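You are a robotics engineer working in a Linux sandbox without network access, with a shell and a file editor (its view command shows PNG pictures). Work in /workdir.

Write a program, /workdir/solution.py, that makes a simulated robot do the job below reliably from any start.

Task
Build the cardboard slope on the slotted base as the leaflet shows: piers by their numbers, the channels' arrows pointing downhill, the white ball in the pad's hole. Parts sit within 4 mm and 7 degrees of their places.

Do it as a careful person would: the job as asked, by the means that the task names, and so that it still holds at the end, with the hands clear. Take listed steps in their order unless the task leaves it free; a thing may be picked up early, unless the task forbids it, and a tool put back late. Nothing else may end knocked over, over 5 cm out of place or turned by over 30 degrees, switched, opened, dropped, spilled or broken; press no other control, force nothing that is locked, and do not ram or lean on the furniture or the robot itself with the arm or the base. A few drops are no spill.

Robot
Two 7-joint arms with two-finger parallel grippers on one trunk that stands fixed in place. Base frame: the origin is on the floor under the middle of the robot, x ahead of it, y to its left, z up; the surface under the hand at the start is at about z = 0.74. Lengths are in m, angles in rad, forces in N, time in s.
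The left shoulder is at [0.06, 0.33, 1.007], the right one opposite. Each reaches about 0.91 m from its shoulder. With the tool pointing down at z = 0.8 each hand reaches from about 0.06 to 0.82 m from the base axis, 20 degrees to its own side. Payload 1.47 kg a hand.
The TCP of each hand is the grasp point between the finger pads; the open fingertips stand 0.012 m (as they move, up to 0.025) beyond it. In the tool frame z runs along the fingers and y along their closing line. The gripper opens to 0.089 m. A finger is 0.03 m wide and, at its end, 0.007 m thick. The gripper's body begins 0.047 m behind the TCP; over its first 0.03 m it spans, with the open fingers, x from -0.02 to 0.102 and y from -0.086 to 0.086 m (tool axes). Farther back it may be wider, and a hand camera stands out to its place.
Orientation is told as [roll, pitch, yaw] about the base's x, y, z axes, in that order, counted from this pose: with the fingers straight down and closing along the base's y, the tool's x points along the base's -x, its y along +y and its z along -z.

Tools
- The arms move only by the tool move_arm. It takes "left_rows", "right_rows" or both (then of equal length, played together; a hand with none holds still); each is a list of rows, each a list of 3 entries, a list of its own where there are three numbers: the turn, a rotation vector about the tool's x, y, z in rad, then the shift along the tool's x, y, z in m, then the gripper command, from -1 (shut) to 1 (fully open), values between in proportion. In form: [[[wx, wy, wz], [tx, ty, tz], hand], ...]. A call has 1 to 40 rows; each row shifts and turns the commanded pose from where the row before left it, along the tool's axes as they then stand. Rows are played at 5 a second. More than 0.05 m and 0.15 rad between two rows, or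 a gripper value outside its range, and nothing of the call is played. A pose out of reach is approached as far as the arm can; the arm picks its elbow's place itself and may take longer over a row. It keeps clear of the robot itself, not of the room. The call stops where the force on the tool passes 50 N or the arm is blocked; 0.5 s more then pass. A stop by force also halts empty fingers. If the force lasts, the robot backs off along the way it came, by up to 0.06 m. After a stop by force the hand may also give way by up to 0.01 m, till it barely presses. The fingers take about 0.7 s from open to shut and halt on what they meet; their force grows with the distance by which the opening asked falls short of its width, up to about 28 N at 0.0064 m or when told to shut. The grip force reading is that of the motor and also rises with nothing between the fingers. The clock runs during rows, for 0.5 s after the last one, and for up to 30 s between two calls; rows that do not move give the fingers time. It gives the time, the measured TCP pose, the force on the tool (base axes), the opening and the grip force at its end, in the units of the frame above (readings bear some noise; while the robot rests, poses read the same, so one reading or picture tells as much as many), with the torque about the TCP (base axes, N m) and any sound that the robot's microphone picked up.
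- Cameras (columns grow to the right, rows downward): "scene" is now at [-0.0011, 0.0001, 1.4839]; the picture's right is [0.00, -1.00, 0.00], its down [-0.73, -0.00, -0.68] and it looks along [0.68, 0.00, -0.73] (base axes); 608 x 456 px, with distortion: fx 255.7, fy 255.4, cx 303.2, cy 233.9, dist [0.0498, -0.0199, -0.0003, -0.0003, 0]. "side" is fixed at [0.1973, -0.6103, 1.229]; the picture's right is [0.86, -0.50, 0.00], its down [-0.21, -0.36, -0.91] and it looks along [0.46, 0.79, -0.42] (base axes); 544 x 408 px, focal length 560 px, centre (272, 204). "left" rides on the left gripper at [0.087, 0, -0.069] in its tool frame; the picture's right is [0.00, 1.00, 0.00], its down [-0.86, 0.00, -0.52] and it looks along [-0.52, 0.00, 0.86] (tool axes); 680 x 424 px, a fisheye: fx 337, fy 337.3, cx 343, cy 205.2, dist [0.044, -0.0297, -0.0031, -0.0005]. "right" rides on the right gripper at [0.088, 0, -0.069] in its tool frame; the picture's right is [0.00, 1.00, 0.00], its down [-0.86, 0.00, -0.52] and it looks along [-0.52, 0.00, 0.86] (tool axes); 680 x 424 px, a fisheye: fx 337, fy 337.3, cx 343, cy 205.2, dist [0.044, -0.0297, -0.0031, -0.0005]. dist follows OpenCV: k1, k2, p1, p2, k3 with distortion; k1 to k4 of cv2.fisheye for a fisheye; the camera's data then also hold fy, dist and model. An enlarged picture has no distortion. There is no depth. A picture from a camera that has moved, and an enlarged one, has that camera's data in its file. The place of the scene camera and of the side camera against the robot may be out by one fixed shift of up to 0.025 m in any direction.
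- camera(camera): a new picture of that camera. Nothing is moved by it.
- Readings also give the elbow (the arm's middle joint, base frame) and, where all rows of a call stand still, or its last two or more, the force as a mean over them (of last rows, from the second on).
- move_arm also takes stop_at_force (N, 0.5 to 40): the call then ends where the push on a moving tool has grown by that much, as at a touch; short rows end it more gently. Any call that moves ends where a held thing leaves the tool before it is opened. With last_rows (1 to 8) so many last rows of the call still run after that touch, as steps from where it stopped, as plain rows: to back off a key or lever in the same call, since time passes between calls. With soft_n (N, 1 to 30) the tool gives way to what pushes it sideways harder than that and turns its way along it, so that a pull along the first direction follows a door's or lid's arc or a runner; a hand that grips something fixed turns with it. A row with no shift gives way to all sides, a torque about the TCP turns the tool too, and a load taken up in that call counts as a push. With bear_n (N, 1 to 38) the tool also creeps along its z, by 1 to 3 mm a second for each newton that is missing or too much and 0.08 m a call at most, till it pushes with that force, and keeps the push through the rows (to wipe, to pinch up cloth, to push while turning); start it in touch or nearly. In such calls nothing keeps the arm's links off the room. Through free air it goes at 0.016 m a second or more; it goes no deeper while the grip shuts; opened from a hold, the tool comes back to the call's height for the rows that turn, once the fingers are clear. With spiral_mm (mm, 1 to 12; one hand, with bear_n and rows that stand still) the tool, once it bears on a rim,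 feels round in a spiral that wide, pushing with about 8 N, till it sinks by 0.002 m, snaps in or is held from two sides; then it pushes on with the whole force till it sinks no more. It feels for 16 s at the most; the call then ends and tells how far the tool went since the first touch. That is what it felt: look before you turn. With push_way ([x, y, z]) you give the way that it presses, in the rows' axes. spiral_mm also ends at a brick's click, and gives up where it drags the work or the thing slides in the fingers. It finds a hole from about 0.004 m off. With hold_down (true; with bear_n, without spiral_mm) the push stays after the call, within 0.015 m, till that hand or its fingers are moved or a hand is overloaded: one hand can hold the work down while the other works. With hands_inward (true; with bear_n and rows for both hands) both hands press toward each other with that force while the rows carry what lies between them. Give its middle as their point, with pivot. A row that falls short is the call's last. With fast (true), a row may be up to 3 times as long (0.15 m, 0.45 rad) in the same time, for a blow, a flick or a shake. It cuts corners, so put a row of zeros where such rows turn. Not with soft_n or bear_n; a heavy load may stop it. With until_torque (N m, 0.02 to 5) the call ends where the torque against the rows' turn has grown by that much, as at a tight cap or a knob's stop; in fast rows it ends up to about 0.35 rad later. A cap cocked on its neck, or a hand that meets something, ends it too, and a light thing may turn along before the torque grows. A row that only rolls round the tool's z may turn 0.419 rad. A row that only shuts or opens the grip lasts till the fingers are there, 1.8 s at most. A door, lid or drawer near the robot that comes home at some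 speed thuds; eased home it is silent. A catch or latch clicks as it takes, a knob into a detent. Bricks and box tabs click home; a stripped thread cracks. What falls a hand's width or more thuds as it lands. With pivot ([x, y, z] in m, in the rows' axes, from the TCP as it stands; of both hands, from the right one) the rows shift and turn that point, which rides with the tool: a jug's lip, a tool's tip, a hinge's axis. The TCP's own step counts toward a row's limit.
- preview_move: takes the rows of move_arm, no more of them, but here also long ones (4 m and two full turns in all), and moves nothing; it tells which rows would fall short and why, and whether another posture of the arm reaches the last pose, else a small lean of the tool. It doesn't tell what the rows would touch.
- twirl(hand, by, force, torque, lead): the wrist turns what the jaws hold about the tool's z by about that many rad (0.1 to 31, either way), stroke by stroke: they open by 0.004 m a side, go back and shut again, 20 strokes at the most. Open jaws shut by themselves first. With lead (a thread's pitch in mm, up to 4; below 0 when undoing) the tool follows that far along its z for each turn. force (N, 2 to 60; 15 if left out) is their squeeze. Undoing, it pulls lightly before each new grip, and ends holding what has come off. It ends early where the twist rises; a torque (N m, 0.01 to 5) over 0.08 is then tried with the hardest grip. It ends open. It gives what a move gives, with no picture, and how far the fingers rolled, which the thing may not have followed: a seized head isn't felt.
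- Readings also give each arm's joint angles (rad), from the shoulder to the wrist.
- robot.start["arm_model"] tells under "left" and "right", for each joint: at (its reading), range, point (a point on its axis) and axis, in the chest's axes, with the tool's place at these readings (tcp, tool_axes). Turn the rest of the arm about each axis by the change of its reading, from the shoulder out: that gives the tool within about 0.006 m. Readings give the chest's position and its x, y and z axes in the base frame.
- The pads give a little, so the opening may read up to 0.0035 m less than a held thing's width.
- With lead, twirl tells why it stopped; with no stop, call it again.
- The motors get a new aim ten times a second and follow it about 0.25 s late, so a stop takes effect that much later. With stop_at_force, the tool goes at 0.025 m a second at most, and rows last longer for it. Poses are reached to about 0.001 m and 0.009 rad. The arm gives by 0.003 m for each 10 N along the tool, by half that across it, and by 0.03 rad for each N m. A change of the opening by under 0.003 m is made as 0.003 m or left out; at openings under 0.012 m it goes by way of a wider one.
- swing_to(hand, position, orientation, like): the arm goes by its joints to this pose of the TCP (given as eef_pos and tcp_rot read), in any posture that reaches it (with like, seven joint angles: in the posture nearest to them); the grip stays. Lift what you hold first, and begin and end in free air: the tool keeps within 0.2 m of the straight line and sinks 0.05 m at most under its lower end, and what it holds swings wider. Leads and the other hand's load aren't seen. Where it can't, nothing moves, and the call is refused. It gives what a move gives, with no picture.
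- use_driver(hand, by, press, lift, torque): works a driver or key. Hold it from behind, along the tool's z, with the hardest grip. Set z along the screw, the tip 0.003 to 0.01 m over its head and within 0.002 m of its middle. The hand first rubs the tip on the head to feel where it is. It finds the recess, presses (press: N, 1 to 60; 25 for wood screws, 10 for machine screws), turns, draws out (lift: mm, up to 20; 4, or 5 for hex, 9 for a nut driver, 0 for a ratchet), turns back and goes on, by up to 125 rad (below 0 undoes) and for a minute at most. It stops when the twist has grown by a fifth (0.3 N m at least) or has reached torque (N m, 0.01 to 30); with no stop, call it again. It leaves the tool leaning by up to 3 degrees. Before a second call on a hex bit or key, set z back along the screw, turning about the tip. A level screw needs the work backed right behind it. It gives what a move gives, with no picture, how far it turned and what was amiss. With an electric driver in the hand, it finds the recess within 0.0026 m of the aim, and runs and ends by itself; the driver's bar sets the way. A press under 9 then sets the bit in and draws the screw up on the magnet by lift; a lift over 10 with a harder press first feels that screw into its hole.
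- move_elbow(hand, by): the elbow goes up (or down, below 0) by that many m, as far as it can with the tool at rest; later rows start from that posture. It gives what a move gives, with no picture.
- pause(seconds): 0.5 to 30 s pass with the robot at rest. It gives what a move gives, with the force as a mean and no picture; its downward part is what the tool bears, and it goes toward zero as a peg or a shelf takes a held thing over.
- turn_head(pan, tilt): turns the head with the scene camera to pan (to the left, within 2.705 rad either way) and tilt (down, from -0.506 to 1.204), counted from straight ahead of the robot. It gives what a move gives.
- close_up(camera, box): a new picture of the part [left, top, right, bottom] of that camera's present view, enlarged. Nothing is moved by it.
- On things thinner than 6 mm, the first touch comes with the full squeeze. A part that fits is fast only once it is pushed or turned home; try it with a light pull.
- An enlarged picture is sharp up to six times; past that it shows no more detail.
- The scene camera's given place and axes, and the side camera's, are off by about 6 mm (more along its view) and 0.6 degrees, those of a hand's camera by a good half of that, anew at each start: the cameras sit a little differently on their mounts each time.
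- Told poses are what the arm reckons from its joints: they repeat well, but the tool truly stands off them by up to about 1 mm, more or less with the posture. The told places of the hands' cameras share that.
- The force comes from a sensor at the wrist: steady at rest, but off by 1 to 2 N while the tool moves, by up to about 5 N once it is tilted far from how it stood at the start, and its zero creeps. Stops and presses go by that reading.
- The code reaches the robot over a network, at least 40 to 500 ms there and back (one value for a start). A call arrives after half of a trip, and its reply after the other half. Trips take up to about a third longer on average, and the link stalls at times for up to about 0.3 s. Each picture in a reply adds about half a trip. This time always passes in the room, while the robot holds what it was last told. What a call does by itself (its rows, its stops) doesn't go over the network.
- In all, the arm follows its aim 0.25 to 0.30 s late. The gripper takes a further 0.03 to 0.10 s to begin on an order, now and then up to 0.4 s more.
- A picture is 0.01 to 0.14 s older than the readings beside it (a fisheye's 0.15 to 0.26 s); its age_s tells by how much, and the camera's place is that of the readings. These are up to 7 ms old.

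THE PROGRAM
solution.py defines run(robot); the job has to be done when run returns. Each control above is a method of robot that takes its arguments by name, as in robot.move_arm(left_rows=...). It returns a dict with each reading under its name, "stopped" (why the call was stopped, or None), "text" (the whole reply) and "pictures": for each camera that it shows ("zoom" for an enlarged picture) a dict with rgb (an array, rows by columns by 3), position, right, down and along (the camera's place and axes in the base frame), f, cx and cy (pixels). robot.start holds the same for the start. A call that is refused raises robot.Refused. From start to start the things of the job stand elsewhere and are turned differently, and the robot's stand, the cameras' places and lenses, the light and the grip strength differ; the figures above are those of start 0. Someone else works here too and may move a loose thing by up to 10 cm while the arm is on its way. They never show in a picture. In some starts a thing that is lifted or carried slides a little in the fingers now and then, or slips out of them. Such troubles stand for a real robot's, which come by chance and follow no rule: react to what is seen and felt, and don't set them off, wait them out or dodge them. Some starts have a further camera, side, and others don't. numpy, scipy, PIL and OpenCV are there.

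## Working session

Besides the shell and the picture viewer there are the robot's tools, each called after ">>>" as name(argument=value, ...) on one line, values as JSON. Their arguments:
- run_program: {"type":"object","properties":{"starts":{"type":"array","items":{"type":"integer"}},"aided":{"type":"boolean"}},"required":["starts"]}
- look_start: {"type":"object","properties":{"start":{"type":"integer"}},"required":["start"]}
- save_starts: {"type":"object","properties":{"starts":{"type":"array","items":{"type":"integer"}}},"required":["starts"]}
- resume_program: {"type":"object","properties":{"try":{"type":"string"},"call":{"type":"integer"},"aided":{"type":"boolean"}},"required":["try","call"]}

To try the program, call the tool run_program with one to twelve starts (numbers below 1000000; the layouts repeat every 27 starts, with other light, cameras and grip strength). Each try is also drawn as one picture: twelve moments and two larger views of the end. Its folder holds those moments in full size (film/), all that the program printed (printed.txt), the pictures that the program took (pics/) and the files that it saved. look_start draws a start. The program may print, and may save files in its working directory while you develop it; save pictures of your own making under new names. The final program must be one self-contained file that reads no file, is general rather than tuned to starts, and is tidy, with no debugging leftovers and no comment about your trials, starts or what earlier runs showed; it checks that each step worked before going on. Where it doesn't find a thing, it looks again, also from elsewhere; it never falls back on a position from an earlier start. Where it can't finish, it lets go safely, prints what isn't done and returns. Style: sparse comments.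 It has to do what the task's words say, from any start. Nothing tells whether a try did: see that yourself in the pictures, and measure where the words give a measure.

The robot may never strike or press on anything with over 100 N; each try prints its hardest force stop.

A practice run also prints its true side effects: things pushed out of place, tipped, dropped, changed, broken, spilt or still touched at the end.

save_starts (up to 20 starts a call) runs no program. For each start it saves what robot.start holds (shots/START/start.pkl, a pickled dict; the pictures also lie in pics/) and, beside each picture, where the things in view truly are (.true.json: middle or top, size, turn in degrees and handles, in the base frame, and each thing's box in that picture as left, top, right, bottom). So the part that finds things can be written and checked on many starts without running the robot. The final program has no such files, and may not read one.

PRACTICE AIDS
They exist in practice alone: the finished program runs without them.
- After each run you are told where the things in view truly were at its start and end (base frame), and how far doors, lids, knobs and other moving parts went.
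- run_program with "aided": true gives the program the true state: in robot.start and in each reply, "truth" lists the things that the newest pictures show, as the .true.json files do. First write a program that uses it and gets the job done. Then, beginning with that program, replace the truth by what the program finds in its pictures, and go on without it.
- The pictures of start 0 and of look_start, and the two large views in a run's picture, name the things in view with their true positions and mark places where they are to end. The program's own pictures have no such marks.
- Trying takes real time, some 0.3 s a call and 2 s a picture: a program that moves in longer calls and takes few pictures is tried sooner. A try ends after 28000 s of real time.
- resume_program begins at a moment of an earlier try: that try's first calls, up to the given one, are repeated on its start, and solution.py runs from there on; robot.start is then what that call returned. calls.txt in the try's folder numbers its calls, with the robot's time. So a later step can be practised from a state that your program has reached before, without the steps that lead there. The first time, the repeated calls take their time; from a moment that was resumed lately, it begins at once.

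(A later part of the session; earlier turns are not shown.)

>>> run_program(starts=[98,99,100,101,102,103,104,106,107,108,109,110], aided=true)

```text
start 98: the program ran to its end; ended at 471 s after 277 calls; force stops 0; side effects: none; picture: runs/045_start98/film.png
truly, at the start (base frame, m): card pier middle [0.692, 0.19, 0.798], turned -104.0 degrees; card pier middle [0.722, 0.306, 0.79], turned -104.0 degrees; card pier middle [0.682, 0.151, 0.776], turned -104.0 degrees; card pier middle [0.712, 0.268, 0.769], turned -104.0 degrees; card backstop middle [0.702, 0.229, 0.776], turned -104.0 degrees; card channel middle [0.656, -0.027, 0.749], turned 93.0 degrees; card channel middle [0.724, -0.032, 0.749], turned 89.0 degrees; target pad middle [0.535, -0.254, 0.748], turned -76.0 degrees; white ball middle [0.713, -0.167, 0.749], turned 82.0 degrees; pier holder middle [0.702, 0.229, 0.749], turned -104.0 degrees
truly, at the end (base frame, m): card pier middle [0.559, 0.2, 0.798], turned -90.0 degrees; card pier middle [0.559, 0.09, 0.79], turned -90.0 degrees; card pier middle [0.559, 0.04, 0.776], turned -90.0 degrees; card pier middle [0.559, -0.07, 0.769], turned -90.0 degrees; card backstop middle [0.559, -0.155, 0.776], turned -90.0 degrees; card channel middle [0.559, 0.144, 0.836], turned -90.0 degrees; card channel middle [0.559, -0.015, 0.793], turned -90.0 degrees; target pad middle [0.558, -0.117, 0.766], turned -90.0 degrees; white ball middle [0.558, -0.117, 0.781], turned 97.0 degrees; metal spacer middle [0.576, -0.398, 0.76], turned -90.0 degrees; metal spacer middle [0.624, -0.398, 0.76], turned -90.0 degrees; orange ball middle [0.532, -0.422, 0.755], turned 90.0 degrees; metal spacer middle [0.576, -0.446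, 0.76], turned -90.0 degrees; metal spacer middle [0.624, -0.446, 0.76], turned -90.0 degrees; orange ball middle [0.532, -0.47, 0.755], turned 90.0 degrees; metal spacer middle [0.576, -0.494, 0.76], turned -90.0 degrees
Trying again: the lower channel isn't where it was
The slope is built.

start 99: the program ran to its end; ended at 426 s after 256 calls; force stops 0; side effects: none; picture: runs/045_start99/film.png
truly, at the start (base frame, m): card pier middle [0.675, 0.15, 0.798], turned -94.0 degrees; card pier middle [0.683, 0.27, 0.79], turned -94.0 degrees; card pier middle [0.672, 0.11, 0.776], turned -94.0 degrees; card pier middle [0.68, 0.23, 0.769], turned -94.0 degrees; card backstop middle [0.678, 0.19, 0.776], turned -94.0 degrees; card channel middle [0.655, -0.044, 0.749], turned -88.0 degrees; card channel middle [0.718, -0.071, 0.749], turned -87.0 degrees; target pad middle [0.578, -0.189, 0.748], turned -103.0 degrees; white ball middle [0.847, -0.16, 0.749], turned -52.0 degrees; metal spacer middle [0.576, -0.348, 0.76], turned -90.0 degrees; metal spacer middle [0.624, -0.348, 0.76], turned -90.0 degrees; orange ball middle [0.532, -0.372, 0.755], turned 90.0 degrees; metal spacer middle [0.576, -0.396, 0.76], turned -90.0 degrees; ball rest middle [0.724, -0.215, 0.745], turned -90.0 degrees; metal spacer middle [0.624, -0.396, 0.76], turned -90.0 degrees; orange ball middle [0.532, -0.42, 0.755], turned 90.0 degrees
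truly, at the end (base frame, m): card pier middle [0.559, 0.25, 0.798], turned -90.0 degrees; card pier middle [0.559, 0.14, 0.79], turned -90.0 degrees; card pier middle [0.559, 0.09, 0.776], turned -90.0 degrees; card pier middle [0.559, -0.02, 0.769], turned -90.0 degrees; card backstop middle [0.559, -0.105, 0.776], turned -90.0 degrees; card channel middle [0.559, 0.035, 0.793], turned -90.0 degrees; card channel middle [0.559, 0.194, 0.836], turned -90.0 degrees; target pad middle [0.559, -0.067, 0.766], turned -90.0 degrees; white ball middle [0.559, -0.067, 0.781], turned -164.0 degrees; metal spacer middle [0.576, -0.348, 0.76], turned -90.0 degrees; metal spacer middle [0.624, -0.348, 0.76], turned -90.0 degrees; orange ball middle [0.532, -0.372, 0.755], turned 90.0 degrees; metal spacer middle [0.576, -0.396, 0.76], turned -90.0 degrees; metal spacer middle [0.624, -0.396, 0.76], turned -90.0 degrees; orange ball middle [0.532, -0.42, 0.755], turned 90.0 degrees; metal spacer middle [0.576, -0.444, 0.76], turned -90.0 degrees
The slope is built.

start 100: the program ran to its end; ended at 685 s after 338 calls; force stops 0; side effects: none; picture: runs/045_start100/film.png
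truly, at the start (base frame, m): card pier middle [0.682, 0.163, 0.798], turned -95.0 degrees; card pier middle [0.692, 0.282, 0.79], turned -95.0 degrees; card pier middle [0.679, 0.123, 0.776], turned -95.0 degrees; card pier middle [0.689, 0.242, 0.769], turned -95.0 degrees; card backstop middle [0.685, 0.202, 0.776], turned -95.0 degrees; card channel middle [0.616, -0.043, 0.749], turned 82.0 degrees; card channel middle [0.7, -0.024, 0.749], turned -98.0 degrees; target pad middle [0.481, -0.212, 0.748], turned -25.0 degrees; white ball middle [0.806, -0.104, 0.749], turned -100.0 degrees; pier holder middle [0.685, 0.202, 0.749], turned -95.0 degrees; metal spacer middle [0.576, -0.298, 0.76], turned -90.0 degrees; orange ball middle [0.532, -0.322, 0.755], turned 90.0 degrees; metal spacer middle [0.624, -0.298, 0.76], turned -90.0 degrees; metal spacer middle [0.576, -0.346, 0.76], turned -90.0 degrees; orange ball middle [0.532, -0.37, 0.755], turned 90.0 degrees; metal spacer middle [0.624, -0.346, 0.76], turned -90.0 degrees
truly, at the end (base frame, m): card pier middle [0.558, 0.298, 0.798], turned -90.0 degrees; card pier middle [0.558, 0.189, 0.79], turned -90.0 degrees; card pier middle [0.559, 0.14, 0.776], turned -90.0 degrees; card pier middle [0.559, 0.03, 0.769], turned -90.0 degrees; card backstop middle [0.559, -0.055, 0.776], turned -89.0 degrees; card channel middle [0.558, 0.244, 0.836], turned -90.0 degrees; card channel middle [0.559, 0.085, 0.793], turned -90.0 degrees; target pad middle [0.559, -0.018, 0.766], turned 0.0 degrees; white ball middle [0.559, -0.018, 0.781], turned 179.0 degrees; metal spacer middle [0.576, -0.298, 0.76], turned -90.0 degrees; metal spacer middle [0.624, -0.298, 0.76], turned -90.0 degrees; orange ball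 middle [0.532, -0.322, 0.755], turned 90.0 degrees; metal spacer middle [0.576, -0.346, 0.76], turned -90.0 degrees; metal spacer middle [0.624, -0.346, 0.76], turned -90.0 degrees; orange ball middle [0.532, -0.37, 0.755], turned 90.0 degrees; metal spacer middle [0.576, -0.394, 0.76], turned -90.0 degrees
Trying again: the pier 1 slipped from the fingers
Trying again: the left arm was stopped: stopped in row 1 (left hand): the held thing left the tool; the commanded pose is now the measured one
Trying again: the pad didn't stay in its place
Trying again: the right arm was stopped: stopped in row 20 (right hand): the force on the tool changed by as much as was asked; the commanded pose now lies on the row's line, as far along as the tool got
Trying again: the pad isn't where it was
Trying again: the pad isn't where it was
Trying again: the left arm was stopped: stopped in row 19 (left hand): the force on the tool changed by as much as was asked; the commanded pose now lies on the row's line, as far along as the tool got
Trying again: the pad isn't where it was
Trying again: the fingers missed the pad
Trying again: the upper channel slipped from the fingers
The slope is built.

start 101: the program ran to its end; ended at 525 s after 269 calls; force stops 0; side effects: none; picture: runs/045_start101/film.png
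truly, at the start (base frame, m): card pier middle [0.713, 0.142, 0.798], turned -88.0 degrees; card pier middle [0.709, 0.262, 0.79], turned -88.0 degrees; card pier middle [0.714, 0.102, 0.776], turned -88.0 degrees; card pier middle [0.71, 0.222, 0.769], turned -88.0 degrees; card backstop middle [0.712, 0.182, 0.776], turned -88.0 degrees; card channel middle [0.709, -0.196, 0.749], turned -101.0 degrees; card channel middle [0.781, -0.125, 0.749], turned -89.0 degrees; target pad middle [0.567, -0.367, 0.748], turned -96.0 degrees; white ball middle [0.629, -0.289, 0.749], turned 162.0 degrees; metal spacer middle [0.626, -0.448, 0.76], turned -90.0 degrees; metal spacer middle [0.674, -0.448, 0.76], turned -90.0 degrees; orange ball middle [0.582, -0.472, 0.755], turned 90.0 degrees; ball rest middle [0.781, -0.306, 0.745], turned -104.0 degrees; metal spacer middle [0.626, -0.496, 0.76], turned -90.0 degrees; metal spacer middle [0.674, -0.496, 0.76], turned -90.0 degrees; catch dish middle [0.764, -0.435, 0.748], turned -90.0 degrees
truly, at the end (base frame, m): card pier middle [0.609, 0.15, 0.798], turned -90.0 degrees; card pier middle [0.609, 0.04, 0.79], turned -90.0 degrees; card pier middle [0.609, -0.01, 0.776], turned -90.0 degrees; card pier middle [0.609, -0.12, 0.769], turned -90.0 degrees; card backstop middle [0.609, -0.205, 0.776], turned -89.0 degrees; card channel middle [0.608, -0.065, 0.793], turned -90.0 degrees; card channel middle [0.609, 0.094, 0.836], turned -90.0 degrees; target pad middle [0.609, -0.167, 0.766], turned -90.0 degrees; white ball middle [0.609, -0.167, 0.781], turned 171.0 degrees; metal spacer middle [0.626, -0.448, 0.76], turned -90.0 degrees; orange ball middle [0.582, -0.472, 0.755], turned 90.0 degrees; metal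 spacer middle [0.626, -0.496, 0.76], turned -90.0 degrees; metal spacer middle [0.674, -0.448, 0.76], turned -90.0 degrees; orange ball middle [0.582, -0.52, 0.755], turned 90.0 degrees; metal spacer middle [0.674, -0.496, 0.76], turned -90.0 degrees; metal spacer middle [0.626, -0.544, 0.76], turned -90.0 degrees
Trying again: the upper channel isn't where it was
The slope is built.

start 102: the program ran to its end; ended at 444 s after 255 calls; force stops 0; side effects: none; picture: runs/045_start102/film.png
truly, at the start (base frame, m): card pier middle [0.686, 0.031, 0.798], turned -103.0 degrees; card pier middle [0.714, 0.148, 0.79], turned -103.0 degrees; card pier middle [0.677, -0.008, 0.776], turned -103.0 degrees; card pier middle [0.704, 0.109, 0.769], turned -103.0 degrees; card backstop middle [0.695, 0.07, 0.776], turned -103.0 degrees; card channel middle [0.658, -0.219, 0.749], turned -75.0 degrees; card channel middle [0.743, -0.214, 0.749], turned -77.0 degrees; target pad middle [0.601, -0.387, 0.748], turned -131.0 degrees; white ball middle [0.864, -0.337, 0.749], turned 109.0 degrees
truly, at the end (base frame, m): card pier middle [0.558, 0.1, 0.798], turned -90.0 degrees; card pier middle [0.559, -0.01, 0.79], turned -90.0 degrees; card pier middle [0.559, -0.06, 0.776], turned -90.0 degrees; card pier middle [0.559, -0.17, 0.769], turned -89.0 degrees; card backstop middle [0.559, -0.255, 0.776], turned -90.0 degrees; card channel middle [0.559, 0.044, 0.836], turned -90.0 degrees; card channel middle [0.559, -0.116, 0.793], turned -90.0 degrees; target pad middle [0.558, -0.217, 0.766], turned -90.0 degrees; white ball middle [0.558, -0.217, 0.781], turned 20.0 degrees; metal spacer middle [0.576, -0.498, 0.76], turned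 -90.0 degrees; metal spacer middle [0.624, -0.498, 0.76], turned -90.0 degrees; orange ball middle [0.532, -0.522, 0.755], turned 90.0 degrees; metal spacer middle [0.576, -0.546, 0.76], turned -90.0 degrees; metal spacer middle [0.624, -0.546, 0.76], turned -90.0 degrees; orange ball middle [0.532, -0.57, 0.755], turned 90.0 degrees; metal spacer middle [0.576, -0.594, 0.76], turned -90.0 degrees
The slope is built.

start 103: the program ran to its end; ended at 439 s after 264 calls; force stops 0; side effects: none; picture: runs/045_start103/film.png
truly, at the start (base frame, m): card pier middle [0.7, 0.2, 0.798], turned -81.0 degrees; card pier middle [0.681, 0.318, 0.79], turned -81.0 degrees; card pier middle [0.706, 0.16, 0.776], turned -81.0 degrees; card pier middle [0.687, 0.279, 0.769], turned -81.0 degrees; card backstop middle [0.694, 0.239, 0.776], turned -81.0 degrees; card channel middle [0.65, -0.008, 0.749], turned 77.0 degrees; card channel middle [0.721, -0.13, 0.749], turned -92.0 degrees; target pad middle [0.514, -0.216, 0.748], turned -83.0 degrees; white ball middle [0.833, -0.27, 0.749], turned -70.0 degrees; pier holder middle [0.694, 0.239, 0.749], turned -81.0 degrees; metal spacer middle [0.576, -0.398, 0.76], turned -90.0 degrees; orange ball middle [0.532, -0.422, 0.755], turned 90.0 degrees; metal spacer middle [0.624, -0.398, 0.76], turned -90.0 degrees; metal spacer middle [0.576, -0.446, 0.76], turned -90.0 degrees; ball rest middle [0.724, -0.265, 0.745], turned -90.0 degrees; orange ball middle [0.532, -0.47, 0.755], turned 90.0 degrees
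truly, at the end (base frame, m): card pier middle [0.558, 0.2, 0.798], turned -90.0 degrees; card pier middle [0.559, 0.09, 0.79], turned -90.0 degrees; card pier middle [0.559, 0.04, 0.776], turned -90.0 degrees; card pier middle [0.559, -0.07, 0.769], turned -90.0 degrees; card backstop middle [0.559, -0.155, 0.776], turned -89.0 degrees; card channel middle [0.56, 0.144, 0.836], turned -89.0 degrees; card channel middle [0.558, -0.015, 0.793], turned -90.0 degrees; target pad middle [0.558, -0.118, 0.766], turned 0.0 degrees; white ball middle [0.558, -0.118, 0.781], turned -144.0 degrees; metal spacer middle [0.576, -0.398, 0.76], turned -90.0 degrees; metal spacer middle [0.624, -0.398, 0.76], turned -90.0 degrees; orange ball middle [0.532, -0.422, 0.755], turned 90.0 degrees; metal spacer middle [0.576, -0.446, 0.76], turned -90.0 degrees; metal spacer middle [0.624, -0.446, 0.76], turned -90.0 degrees; orange ball middle [0.532, -0.47, 0.755], turned 90.0 degrees; metal spacer middle [0.576, -0.494, 0.76], turned -90.0 degrees
Trying again: the pier 1 slipped from the fingers
The slope is built.

start 104: the program ran to its end; ended at 490 s after 243 calls; force stops 0; side effects: none; picture: runs/045_start104/film.png
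truly, at the start (base frame, m): card pier middle [0.652, 0.098, 0.798], turned -90.0 degrees; card pier middle [0.653, 0.218, 0.79], turned -90.0 degrees; card pier middle [0.652, 0.058, 0.776], turned -90.0 degrees; card pier middle [0.653, 0.178, 0.769], turned -90.0 degrees; card backstop middle [0.653, 0.138, 0.776], turned -90.0 degrees; card channel middle [0.647, -0.063, 0.749], turned 67.0 degrees; card channel middle [0.729, -0.12, 0.749], turned -91.0 degrees; target pad middle [0.618, -0.305, 0.748], turned -11.0 degrees; white ball middle [0.863, -0.235, 0.749], turned -43.0 degrees; metal spacer middle [0.576, -0.398, 0.76], turned -90.0 degrees; metal spacer middle [0.624, -0.398, 0.76], turned -90.0 degrees; orange ball middle [0.532, -0.422, 0.755], turned 90.0 degrees; ball rest middle [0.724, -0.265, 0.745], turned -90.0 degrees; metal spacer middle [0.576, -0.446, 0.76], turned -90.0 degrees; metal spacer middle [0.624, -0.446, 0.76], turned -90.0 degrees; orange ball middle [0.532, -0.47, 0.755], turned 90.0 degrees
truly, at the end (base frame, m): card pier middle [0.559, 0.2, 0.798], turned -90.0 degrees; card pier middle [0.559, 0.09, 0.79], turned -90.0 degrees; card pier middle [0.559, 0.04, 0.776], turned -90.0 degrees; card pier middle [0.559, -0.07, 0.769], turned -90.0 degrees; card backstop middle [0.559, -0.155, 0.776], turned -90.0 degrees; card channel middle [0.559, 0.144, 0.836], turned -90.0 degrees; card channel middle [0.559, -0.015, 0.793], turned -90.0 degrees; target pad middle [0.559, -0.118, 0.766], turned -1.0 degrees; white ball middle [0.559, -0.118, 0.781], turned -125.0 degrees; metal spacer middle [0.576, -0.398, 0.76], turned -90.0 degrees; metal spacer middle [0.624, -0.398, 0.76], turned -90.0 degrees; orange ball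 middle [0.532, -0.422, 0.755], turned 90.0 degrees; metal spacer middle [0.576, -0.446, 0.76], turned -90.0 degrees; metal spacer middle [0.624, -0.446, 0.76], turned -90.0 degrees; orange ball middle [0.532, -0.47, 0.755], turned 90.0 degrees; metal spacer middle [0.576, -0.494, 0.76], turned -90.0 degrees
The slope is built.

start 106: the program ran to its end; ended at 457 s after 270 calls; force stops 0; side effects: none; picture: runs/045_start106/film.png
truly, at the start (base frame, m): card pier middle [0.672, 0.272, 0.798], turned -81.0 degrees; card pier middle [0.654, 0.39, 0.79], turned -81.0 degrees; card pier middle [0.678, 0.232, 0.776], turned -81.0 degrees; card pier middle [0.66, 0.351, 0.769], turned -81.0 degrees; card backstop middle [0.666, 0.311, 0.776], turned -81.0 degrees; card channel middle [0.626, 0.038, 0.749], turned 89.0 degrees; card channel middle [0.684, 0.067, 0.749], turned -85.0 degrees; target pad middle [0.612, -0.175, 0.748], turned -6.0 degrees; white ball middle [0.784, -0.104, 0.749], turned -8.0 degrees; metal spacer middle [0.576, -0.298, 0.76], turned -90.0 degrees; orange ball middle [0.532, -0.322, 0.755], turned 90.0 degrees; metal spacer middle [0.624, -0.298, 0.76], turned -90.0 degrees; metal spacer middle [0.576, -0.346, 0.76], turned -90.0 degrees; orange ball middle [0.532, -0.37, 0.755], turned 90.0 degrees; metal spacer middle [0.624, -0.346, 0.76], turned -90.0 degrees; ball rest middle [0.724, -0.165, 0.745], turned -90.0 degrees
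truly, at the end (base frame, m): card pier middle [0.559, 0.303, 0.798], turned -90.0 degrees; card pier middle [0.559, 0.193, 0.79], turned -90.0 degrees; card pier middle [0.559, 0.14, 0.776], turned -90.0 degrees; card pier middle [0.559, 0.03, 0.769], turned -90.0 degrees; card backstop middle [0.559, -0.055, 0.776], turned -90.0 degrees; card channel middle [0.464, 0.168, 0.76], turned -6.0 degrees; card channel middle [0.559, 0.085, 0.793], turned -90.0 degrees; target pad middle [0.558, -0.017, 0.766], turned 0.0 degrees; white ball middle [0.558, -0.017, 0.781], turned -105.0 degrees; pier holder middle [0.666, 0.312, 0.749], turned -81.0 degrees; ball rest middle [0.724, -0.165, 0.745], turned -90.0 degrees; cardboard slope leaflet middle [0.878, 0.217, 0.873], turned -87.0 degrees; metal spacer middle [0.576, -0.298, 0.76], turned -90.0 degrees; metal spacer middle [0.624, -0.298, 0.76], turned -90.0 degrees; catch dish middle [0.714, -0.285, 0.748], turned -90.0 degrees; orange ball middle [0.532, -0.322, 0.755], turned 90.0 degrees
The slope is built.

start 107: the program ran to its end; ended at 411 s after 251 calls; force stops 0; side effects: none; picture: runs/045_start107/film.png
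truly, at the start (base frame, m): card pier middle [0.699, 0.104, 0.798], turned -78.0 degrees; card pier middle [0.674, 0.221, 0.79], turned -78.0 degrees; card pier middle [0.707, 0.064, 0.776], turned -78.0 degrees; card pier middle [0.682, 0.182, 0.769], turned -78.0 degrees; card backstop middle [0.691, 0.143, 0.776], turned -78.0 degrees; card channel middle [0.701, -0.228, 0.749], turned -72.0 degrees; card channel middle [0.814, -0.106, 0.749], turned -90.0 degrees; target pad middle [0.558, -0.309, 0.748], turned -140.0 degrees; white ball middle [0.73, -0.177, 0.749], turned -121.0 degrees; pier holder middle [0.691, 0.143, 0.749], turned -78.0 degrees; metal spacer middle [0.626, -0.448, 0.76], turned -90.0 degrees; orange ball middle [0.582, -0.472, 0.755], turned 90.0 degrees
truly, at the end (base frame, m): card pier middle [0.609, 0.15, 0.798], turned -90.0 degrees; card pier middle [0.609, 0.04, 0.79], turned -90.0 degrees; card pier middle [0.609, -0.01, 0.776], turned -90.0 degrees; card pier middle [0.609, -0.12, 0.769], turned -90.0 degrees; card backstop middle [0.609, -0.205, 0.776], turned -90.0 degrees; card channel middle [0.609, -0.066, 0.793], turned -90.0 degrees; card channel middle [0.609, 0.095, 0.836], turned -90.0 degrees; target pad middle [0.608, -0.167, 0.766], turned -90.0 degrees; white ball middle [0.608, -0.167, 0.781], turned -145.0 degrees; metal spacer middle [0.626, -0.448, 0.76], turned -90.0 degrees; orange ball middle [0.582, -0.472, 0.755], turned 90.0 degrees; metal spacer middle [0.626, -0.496, 0.76], turned -90.0 degrees; metal spacer middle [0.674, -0.448, 0.76], turned -90.0 degrees; orange ball middle [0.582, -0.52, 0.755], turned 90.0 degrees; metal spacer middle [0.674, -0.496, 0.76], turned -90.0 degrees; metal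 spacer middle [0.626, -0.544, 0.76], turned -90.0 degrees
The slope is built.

start 108: the program ran to its end; ended at 411 s after 245 calls; force stops 0; side effects: none; picture: runs/045_start108/film.png
truly, at the start (base frame, m): card pier middle [0.638, 0.217, 0.798], turned -92.0 degrees; card pier middle [0.643, 0.337, 0.79], turned -92.0 degrees; card pier middle [0.637, 0.177, 0.776], turned -92.0 degrees; card pier middle [0.641, 0.297, 0.769], turned -92.0 degrees; card backstop middle [0.64, 0.257, 0.776], turned -92.0 degrees; card channel middle [0.66, -0.055, 0.749], turned -97.0 degrees; card channel middle [0.736, 0.016, 0.749], turned -92.0 degrees; target pad middle [0.654, -0.198, 0.748], turned 31.0 degrees; white ball middle [0.774, -0.197, 0.749], turned -22.0 degrees; orange ball middle [0.532, -0.322, 0.755], turned 90.0 degrees; metal spacer middle [0.576, -0.298, 0.76], turned -90.0 degrees; metal spacer middle [0.576, -0.346, 0.76], turned -90.0 degrees; metal spacer middle [0.624, -0.298, 0.76], turned -90.0 degrees; orange ball middle [0.532, -0.37, 0.755], turned 90.0 degrees; metal spacer middle [0.624, -0.346, 0.76], turned -90.0 degrees; peg board middle [0.579, -0.37, 0.749], turned -90.0 degrees
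truly, at the end (base frame, m): card pier middle [0.559, 0.3, 0.798], turned -90.0 degrees; card pier middle [0.559, 0.19, 0.79], turned -90.0 degrees; card pier middle [0.559, 0.14, 0.776], turned -90.0 degrees; card pier middle [0.558, 0.03, 0.769], turned -90.0 degrees; card backstop middle [0.559, -0.055, 0.776], turned -90.0 degrees; card channel middle [0.559, 0.084, 0.793], turned -90.0 degrees; card channel middle [0.559, 0.244, 0.836], turned -91.0 degrees; target pad middle [0.559, -0.017, 0.766], turned 90.0 degrees; white ball middle [0.559, -0.017, 0.781], turned -70.0 degrees; metal spacer middle [0.576, -0.298, 0.76], turned -90.0 degrees; metal spacer middle [0.624, -0.298, 0.76], turned -90.0 degrees; orange ball middle [0.532, -0.322, 0.755], turned 90.0 degrees; metal spacer middle [0.576, -0.346, 0.76], turned -90.0 degrees; metal spacer middle [0.624, -0.346, 0.76], turned -90.0 degrees; orange ball middle [0.532, -0.37, 0.755], turned 90.0 degrees; metal spacer middle [0.576, -0.394, 0.76], turned -90.0 degrees
The slope is built.

start 109: the program ran to its end; ended at 479 s after 277 calls; force stops 0; side effects: none; picture: runs/045_start109/film.png
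truly, at the start (base frame, m): card pier middle [0.658, 0.25, 0.798], turned -96.0 degrees; card pier middle [0.67, 0.37, 0.79], turned -96.0 degrees; card pier middle [0.654, 0.211, 0.776], turned -96.0 degrees; card pier middle [0.666, 0.33, 0.769], turned -96.0 degrees; card backstop middle [0.662, 0.29, 0.776], turned -96.0 degrees; card channel middle [0.665, -0.02, 0.749], turned -84.0 degrees; card channel middle [0.735, 0.077, 0.749], turned -92.0 degrees; target pad middle [0.61, -0.171, 0.748], turned -87.0 degrees; white ball middle [0.775, -0.129, 0.749], turned 150.0 degrees; pier holder middle [0.662, 0.29, 0.749], turned -96.0 degrees; metal spacer middle [0.576, -0.298, 0.76], turned -90.0 degrees; orange ball middle [0.532, -0.322, 0.755], turned 90.0 degrees; metal spacer middle [0.624, -0.298, 0.76], turned -90.0 degrees; metal spacer middle [0.576, -0.346, 0.76], turned -90.0 degrees; orange ball middle [0.532, -0.37, 0.755], turned 90.0 degrees; metal spacer middle [0.624, -0.346, 0.76], turned -90.0 degrees
truly, at the end (base frame, m): card pier middle [0.559, 0.3, 0.798], turned -90.0 degrees; card pier middle [0.559, 0.19, 0.79], turned -90.0 degrees; card pier middle [0.559, 0.14, 0.776], turned -90.0 degrees; card pier middle [0.559, 0.03, 0.769], turned -90.0 degrees; card backstop middle [0.559, -0.055, 0.776], turned -90.0 degrees; card channel middle [0.559, 0.084, 0.793], turned -90.0 degrees; card channel middle [0.559, 0.244, 0.836], turned -90.0 degrees; target pad middle [0.56, -0.019, 0.766], turned -90.0 degrees; white ball middle [0.56, -0.019, 0.781], turned 66.0 degrees; metal spacer middle [0.576, -0.298, 0.76], turned -90.0 degrees; metal spacer middle [0.624, -0.298, 0.76], turned -90.0 degrees; orange ball middle [0.532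, -0.322, 0.755], turned 90.0 degrees; metal spacer middle [0.576, -0.346, 0.76], turned -90.0 degrees; metal spacer middle [0.624, -0.346, 0.76], turned -90.0 degrees; orange ball middle [0.532, -0.37, 0.755], turned 90.0 degrees; metal spacer middle [0.576, -0.394, 0.76], turned -90.0 degrees
Trying again: the upper channel didn't stay in its place
The slope is built.

start 110: the program ran to its end; ended at 430 s after 259 calls; force stops 0; side effects: none; picture: runs/045_start110/film.png
truly, at the start (base frame, m): card pier middle [0.671, 0.213, 0.798], turned -74.0 degrees; card pier middle [0.638, 0.328, 0.79], turned -74.0 degrees; card pier middle [0.682, 0.175, 0.776], turned -74.0 degrees; card pier middle [0.649, 0.29, 0.769], turned -74.0 degrees; card backstop middle [0.66, 0.251, 0.776], turned -74.0 degrees; card channel middle [0.636, -0.175, 0.749], turned -94.0 degrees; card channel middle [0.717, 0.044, 0.749], turned -120.0 degrees; target pad middle [0.555, -0.276, 0.748], turned 131.0 degrees; white ball middle [0.74, -0.166, 0.749], turned -165.0 degrees; pier holder middle [0.66, 0.251, 0.749], turned -74.0 degrees
truly, at the end (base frame, m): card pier middle [0.559, 0.2, 0.798], turned -90.0 degrees; card pier middle [0.559, 0.09, 0.79], turned -90.0 degrees; card pier middle [0.559, 0.04, 0.776], turned -90.0 degrees; card pier middle [0.559, -0.07, 0.769], turned -90.0 degrees; card backstop middle [0.559, -0.155, 0.776], turned -90.0 degrees; card channel middle [0.559, -0.016, 0.793], turned -90.0 degrees; card channel middle [0.559, 0.145, 0.836], turned -90.0 degrees; target pad middle [0.559, -0.117, 0.766], turned -180.0 degrees; white ball middle [0.559, -0.117, 0.781], turned 156.0 degrees; metal spacer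 middle [0.576, -0.398, 0.76], turned -90.0 degrees; metal spacer middle [0.624, -0.398, 0.76], turned -90.0 degrees; orange ball middle [0.532, -0.422, 0.755], turned 90.0 degrees; metal spacer middle [0.576, -0.446, 0.76], turned -90.0 degrees; metal spacer middle [0.624, -0.446, 0.76], turned -90.0 degrees; orange ball middle [0.532, -0.47, 0.755], turned 90.0 degrees; metal spacer middle [0.576, -0.494, 0.76], turned -90.0 degrees
The slope is built.
```

```bash
cd /workdir; ls; ls runs | tail -15; wc -l src/*.py
```

```text
final_v1.py
pics
runs
shots
solution.py
src
src_v1
src_v3
start0
tools
view
044_start95
044_start96
044_start97
045_start100
045_start101
045_start102
045_start103
045_start104
045_start106
045_start107
045_start108
045_start109
045_start110
045_start98
045_start99
  109 src/a_geom.py
  216 src/b_shapes.py
  210 src/c_vision.py
  290 src/c_wfind.py
  121 src/d_dbg.py
  216 src/e_arm.py
  213 src/f_plan.py
  127 src/g_scene.py
  456 src/z_main.py
 1958 total
```

```bash
cd /workdir; ls runs/045_start106; grep -n "STUCK\|NOTE\|centred\|review" runs/045_start106/log.txt | cut -c1-260 | tail -60
```

```text
calls.txt
film
film.png
log.txt
pics
printed.txt
s007.pkl
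s008.pkl
s009.pkl
s010.pkl
s016.pkl
s017.pkl
s018.pkl
s020.pkl
s022.pkl
s024.pkl
s025.pkl
s026.pkl
s028.pkl
s030.pkl
s032.pkl
s034.pkl
s035.pkl
s036.pkl
s038.pkl
s040.pkl
s042.pkl
s044.pkl
s045.pkl
s046.pkl
s048.pkl
s050.pkl
s052.pkl
s053.pkl
s054.pkl
s055.pkl
s056.pkl
s057.pkl
s058.pkl
s059.pkl
s060.pkl
s062.pkl
s064.pkl
s066.pkl
s070.pkl
s071.pkl
s072.pkl
s073.pkl
s074.pkl
s075.pkl
s076.pkl
s077.pkl
s078.pkl
s079.pkl
s080.pkl
s081.pkl
s082.pkl
s083.pkl
s084.pkl
s085.pkl
s089.pkl
s090.pkl
s091.pkl
s092.pkl
s093.pkl
solution.py
v001.pkl
v002.pkl
v003.pkl
v004.pkl
v005.pkl
v006.pkl
v007.pkl
v008.pkl
v009.pkl
v010.pkl
v011.pkl
v012.pkl
v013.pkl
v014.pkl
v015.pkl
v016.pkl
v017.pkl
v018.pkl
v019.pkl
v020.pkl
v021.pkl
v022.pkl
v023.pkl
v024.pkl
v025.pkl
v026.pkl
v027.pkl
v028.pkl
v029.pkl
v030.pkl
v031.pkl
v032.pkl
v033.pkl
v034.pkl
v035.pkl
v036.pkl
v037.pkl
v038.pkl
v039.pkl
v040.pkl
v041.pkl
v042.pkl
v043.pkl
v044.pkl
v045.pkl
v046.pkl
v047.pkl
v048.pkl
v049.pkl
v050.pkl
v051.pkl
v052.pkl
v053.pkl
v054.pkl
v055.pkl
v056.pkl
v057.pkl
v058.pkl
v059.pkl
v060.pkl
v061.pkl
v062.pkl
v063.pkl
v064.pkl
v065.pkl
v066.pkl
v067.pkl
v068.pkl
v069.pkl
v070.pkl
v071.pkl
v072.pkl
v073.pkl
v074.pkl
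v075.pkl
v076.pkl
v077.pkl
v078.pkl
v079.pkl
v080.pkl
v081.pkl
v082.pkl
v083.pkl
v084.pkl
v085.pkl
v086.pkl
v087.pkl
v088.pkl
v089.pkl
v090.pkl
v091.pkl
v092.pkl
v093.pkl
154:NOTE poor fit in hand pier 3 0.67
266:NOTE unwind right [ 0.22  0.16 -0.6   1.64  0.34  1.47  1.13]
275:  review pad 0.95 [ 0.1  0.6 -0. ] [ 0.2 -0.6  0.1] top 0.6 vs truth [-1.8  0.7 -0.3]
276:  review pier 1 0.95 [0.7 0.4 0.6] [ 0.   0.  -0.9] top 1.1 vs truth [-1.5  0.9  0.4]
277:  review pier 2 0.95 [0.2 0.5 1.3] [-0.3 -0.5 -2.4] top 1.5 vs truth [-1.5  1.4  1. ]
278:  review pier 3 0.89 [-0.5 -0.2 -0.2] [-0.2  1.1 -0.8] top 0.2 vs truth [-2.2  2.1  0.1]
279:  review pier 4 0.93 [ 0.5 -0.1 -0.1] [ 0.6 -1.2 -0.7] top 0.4 vs truth [-2.2  1.1 -0.9]
280:  review backstop 0.94 [ 0.5 -0.3 -0.3] [-0.1 -0.2 -1.3] top 0.6 vs truth [-2.5  0.8 -0.5]
306:  centred [0.  0.2 0.8] [0.3 0.  0. ]
309:NOTE tilt 61 3 559 139 776
310:NOTE tilt 45 2 559 29 769
337:  centred [0.1 0.7 0.4] [ 0.4 -0.1  0.1]
378:  review pad 0.94 [-0.   0.4 -0.1] [ 0.3 -0.6 -0. ] top 0.4 vs truth [-0.2 -1.4 -1.1]
379:NOTE review lower channel 0.97 [3.1 0.2 0.5] [ 1.3 -0.1 -0. ] top 3.1 vs truth [-0.  -0.8 -1. ]
380:  review upper channel 0.99 [0.7 0.2 0.8] [ 0.1 -0.1  0. ] top 1.1 vs truth [ 0.7 -0.5 -0.3]
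381:  review ball 0.96 [-0.4 -0.1  0.2] [ 0.  0. -0.] top 0.5 vs truth [-0.2 -1.5 -0.8]
382:  review pier 1 0.95 [0.3 0.  0.7] [-0.   0.3 -0.6] top 0.9 vs truth [ 1.2 -0.1 -0.3]
383:  review pier 2 0.96 [-1.8  0.1  0.7] [-0.2  0.9  0.2] top 1.3 vs truth [ 0.8  0.6 -0.2]
384:  review pier 3 0.88 [-1.4 -0.1  1.8] [-0.1  1.   1.5] top 2.0 vs truth [-0.1  1.   1.4]
385:  review pier 4 0.95 [ 0.3 -0.4 -0.2] [ 0.7  2.1 -0.8] top 1.3 vs truth [-0.7  0.1 -1.7]
386:  review backstop 0.95 [ 0.7 -0.3 -0.2] [-0.1  0.  -1.1] top 0.8 vs truth [-1.3 -1.4 -1.1]
402:NOTE tilt 104 3 559 303 798
403:NOTE tilt 88 6 559 194 790
404:NOTE tilt 61 0 559 140 776
405:NOTE tilt 45 0 559 30 769
409:NOTE tilt 88 4 559 193 790
418:  centred [-0.3  1.   1.4] [ 0.2  0.1 -0.3]
```

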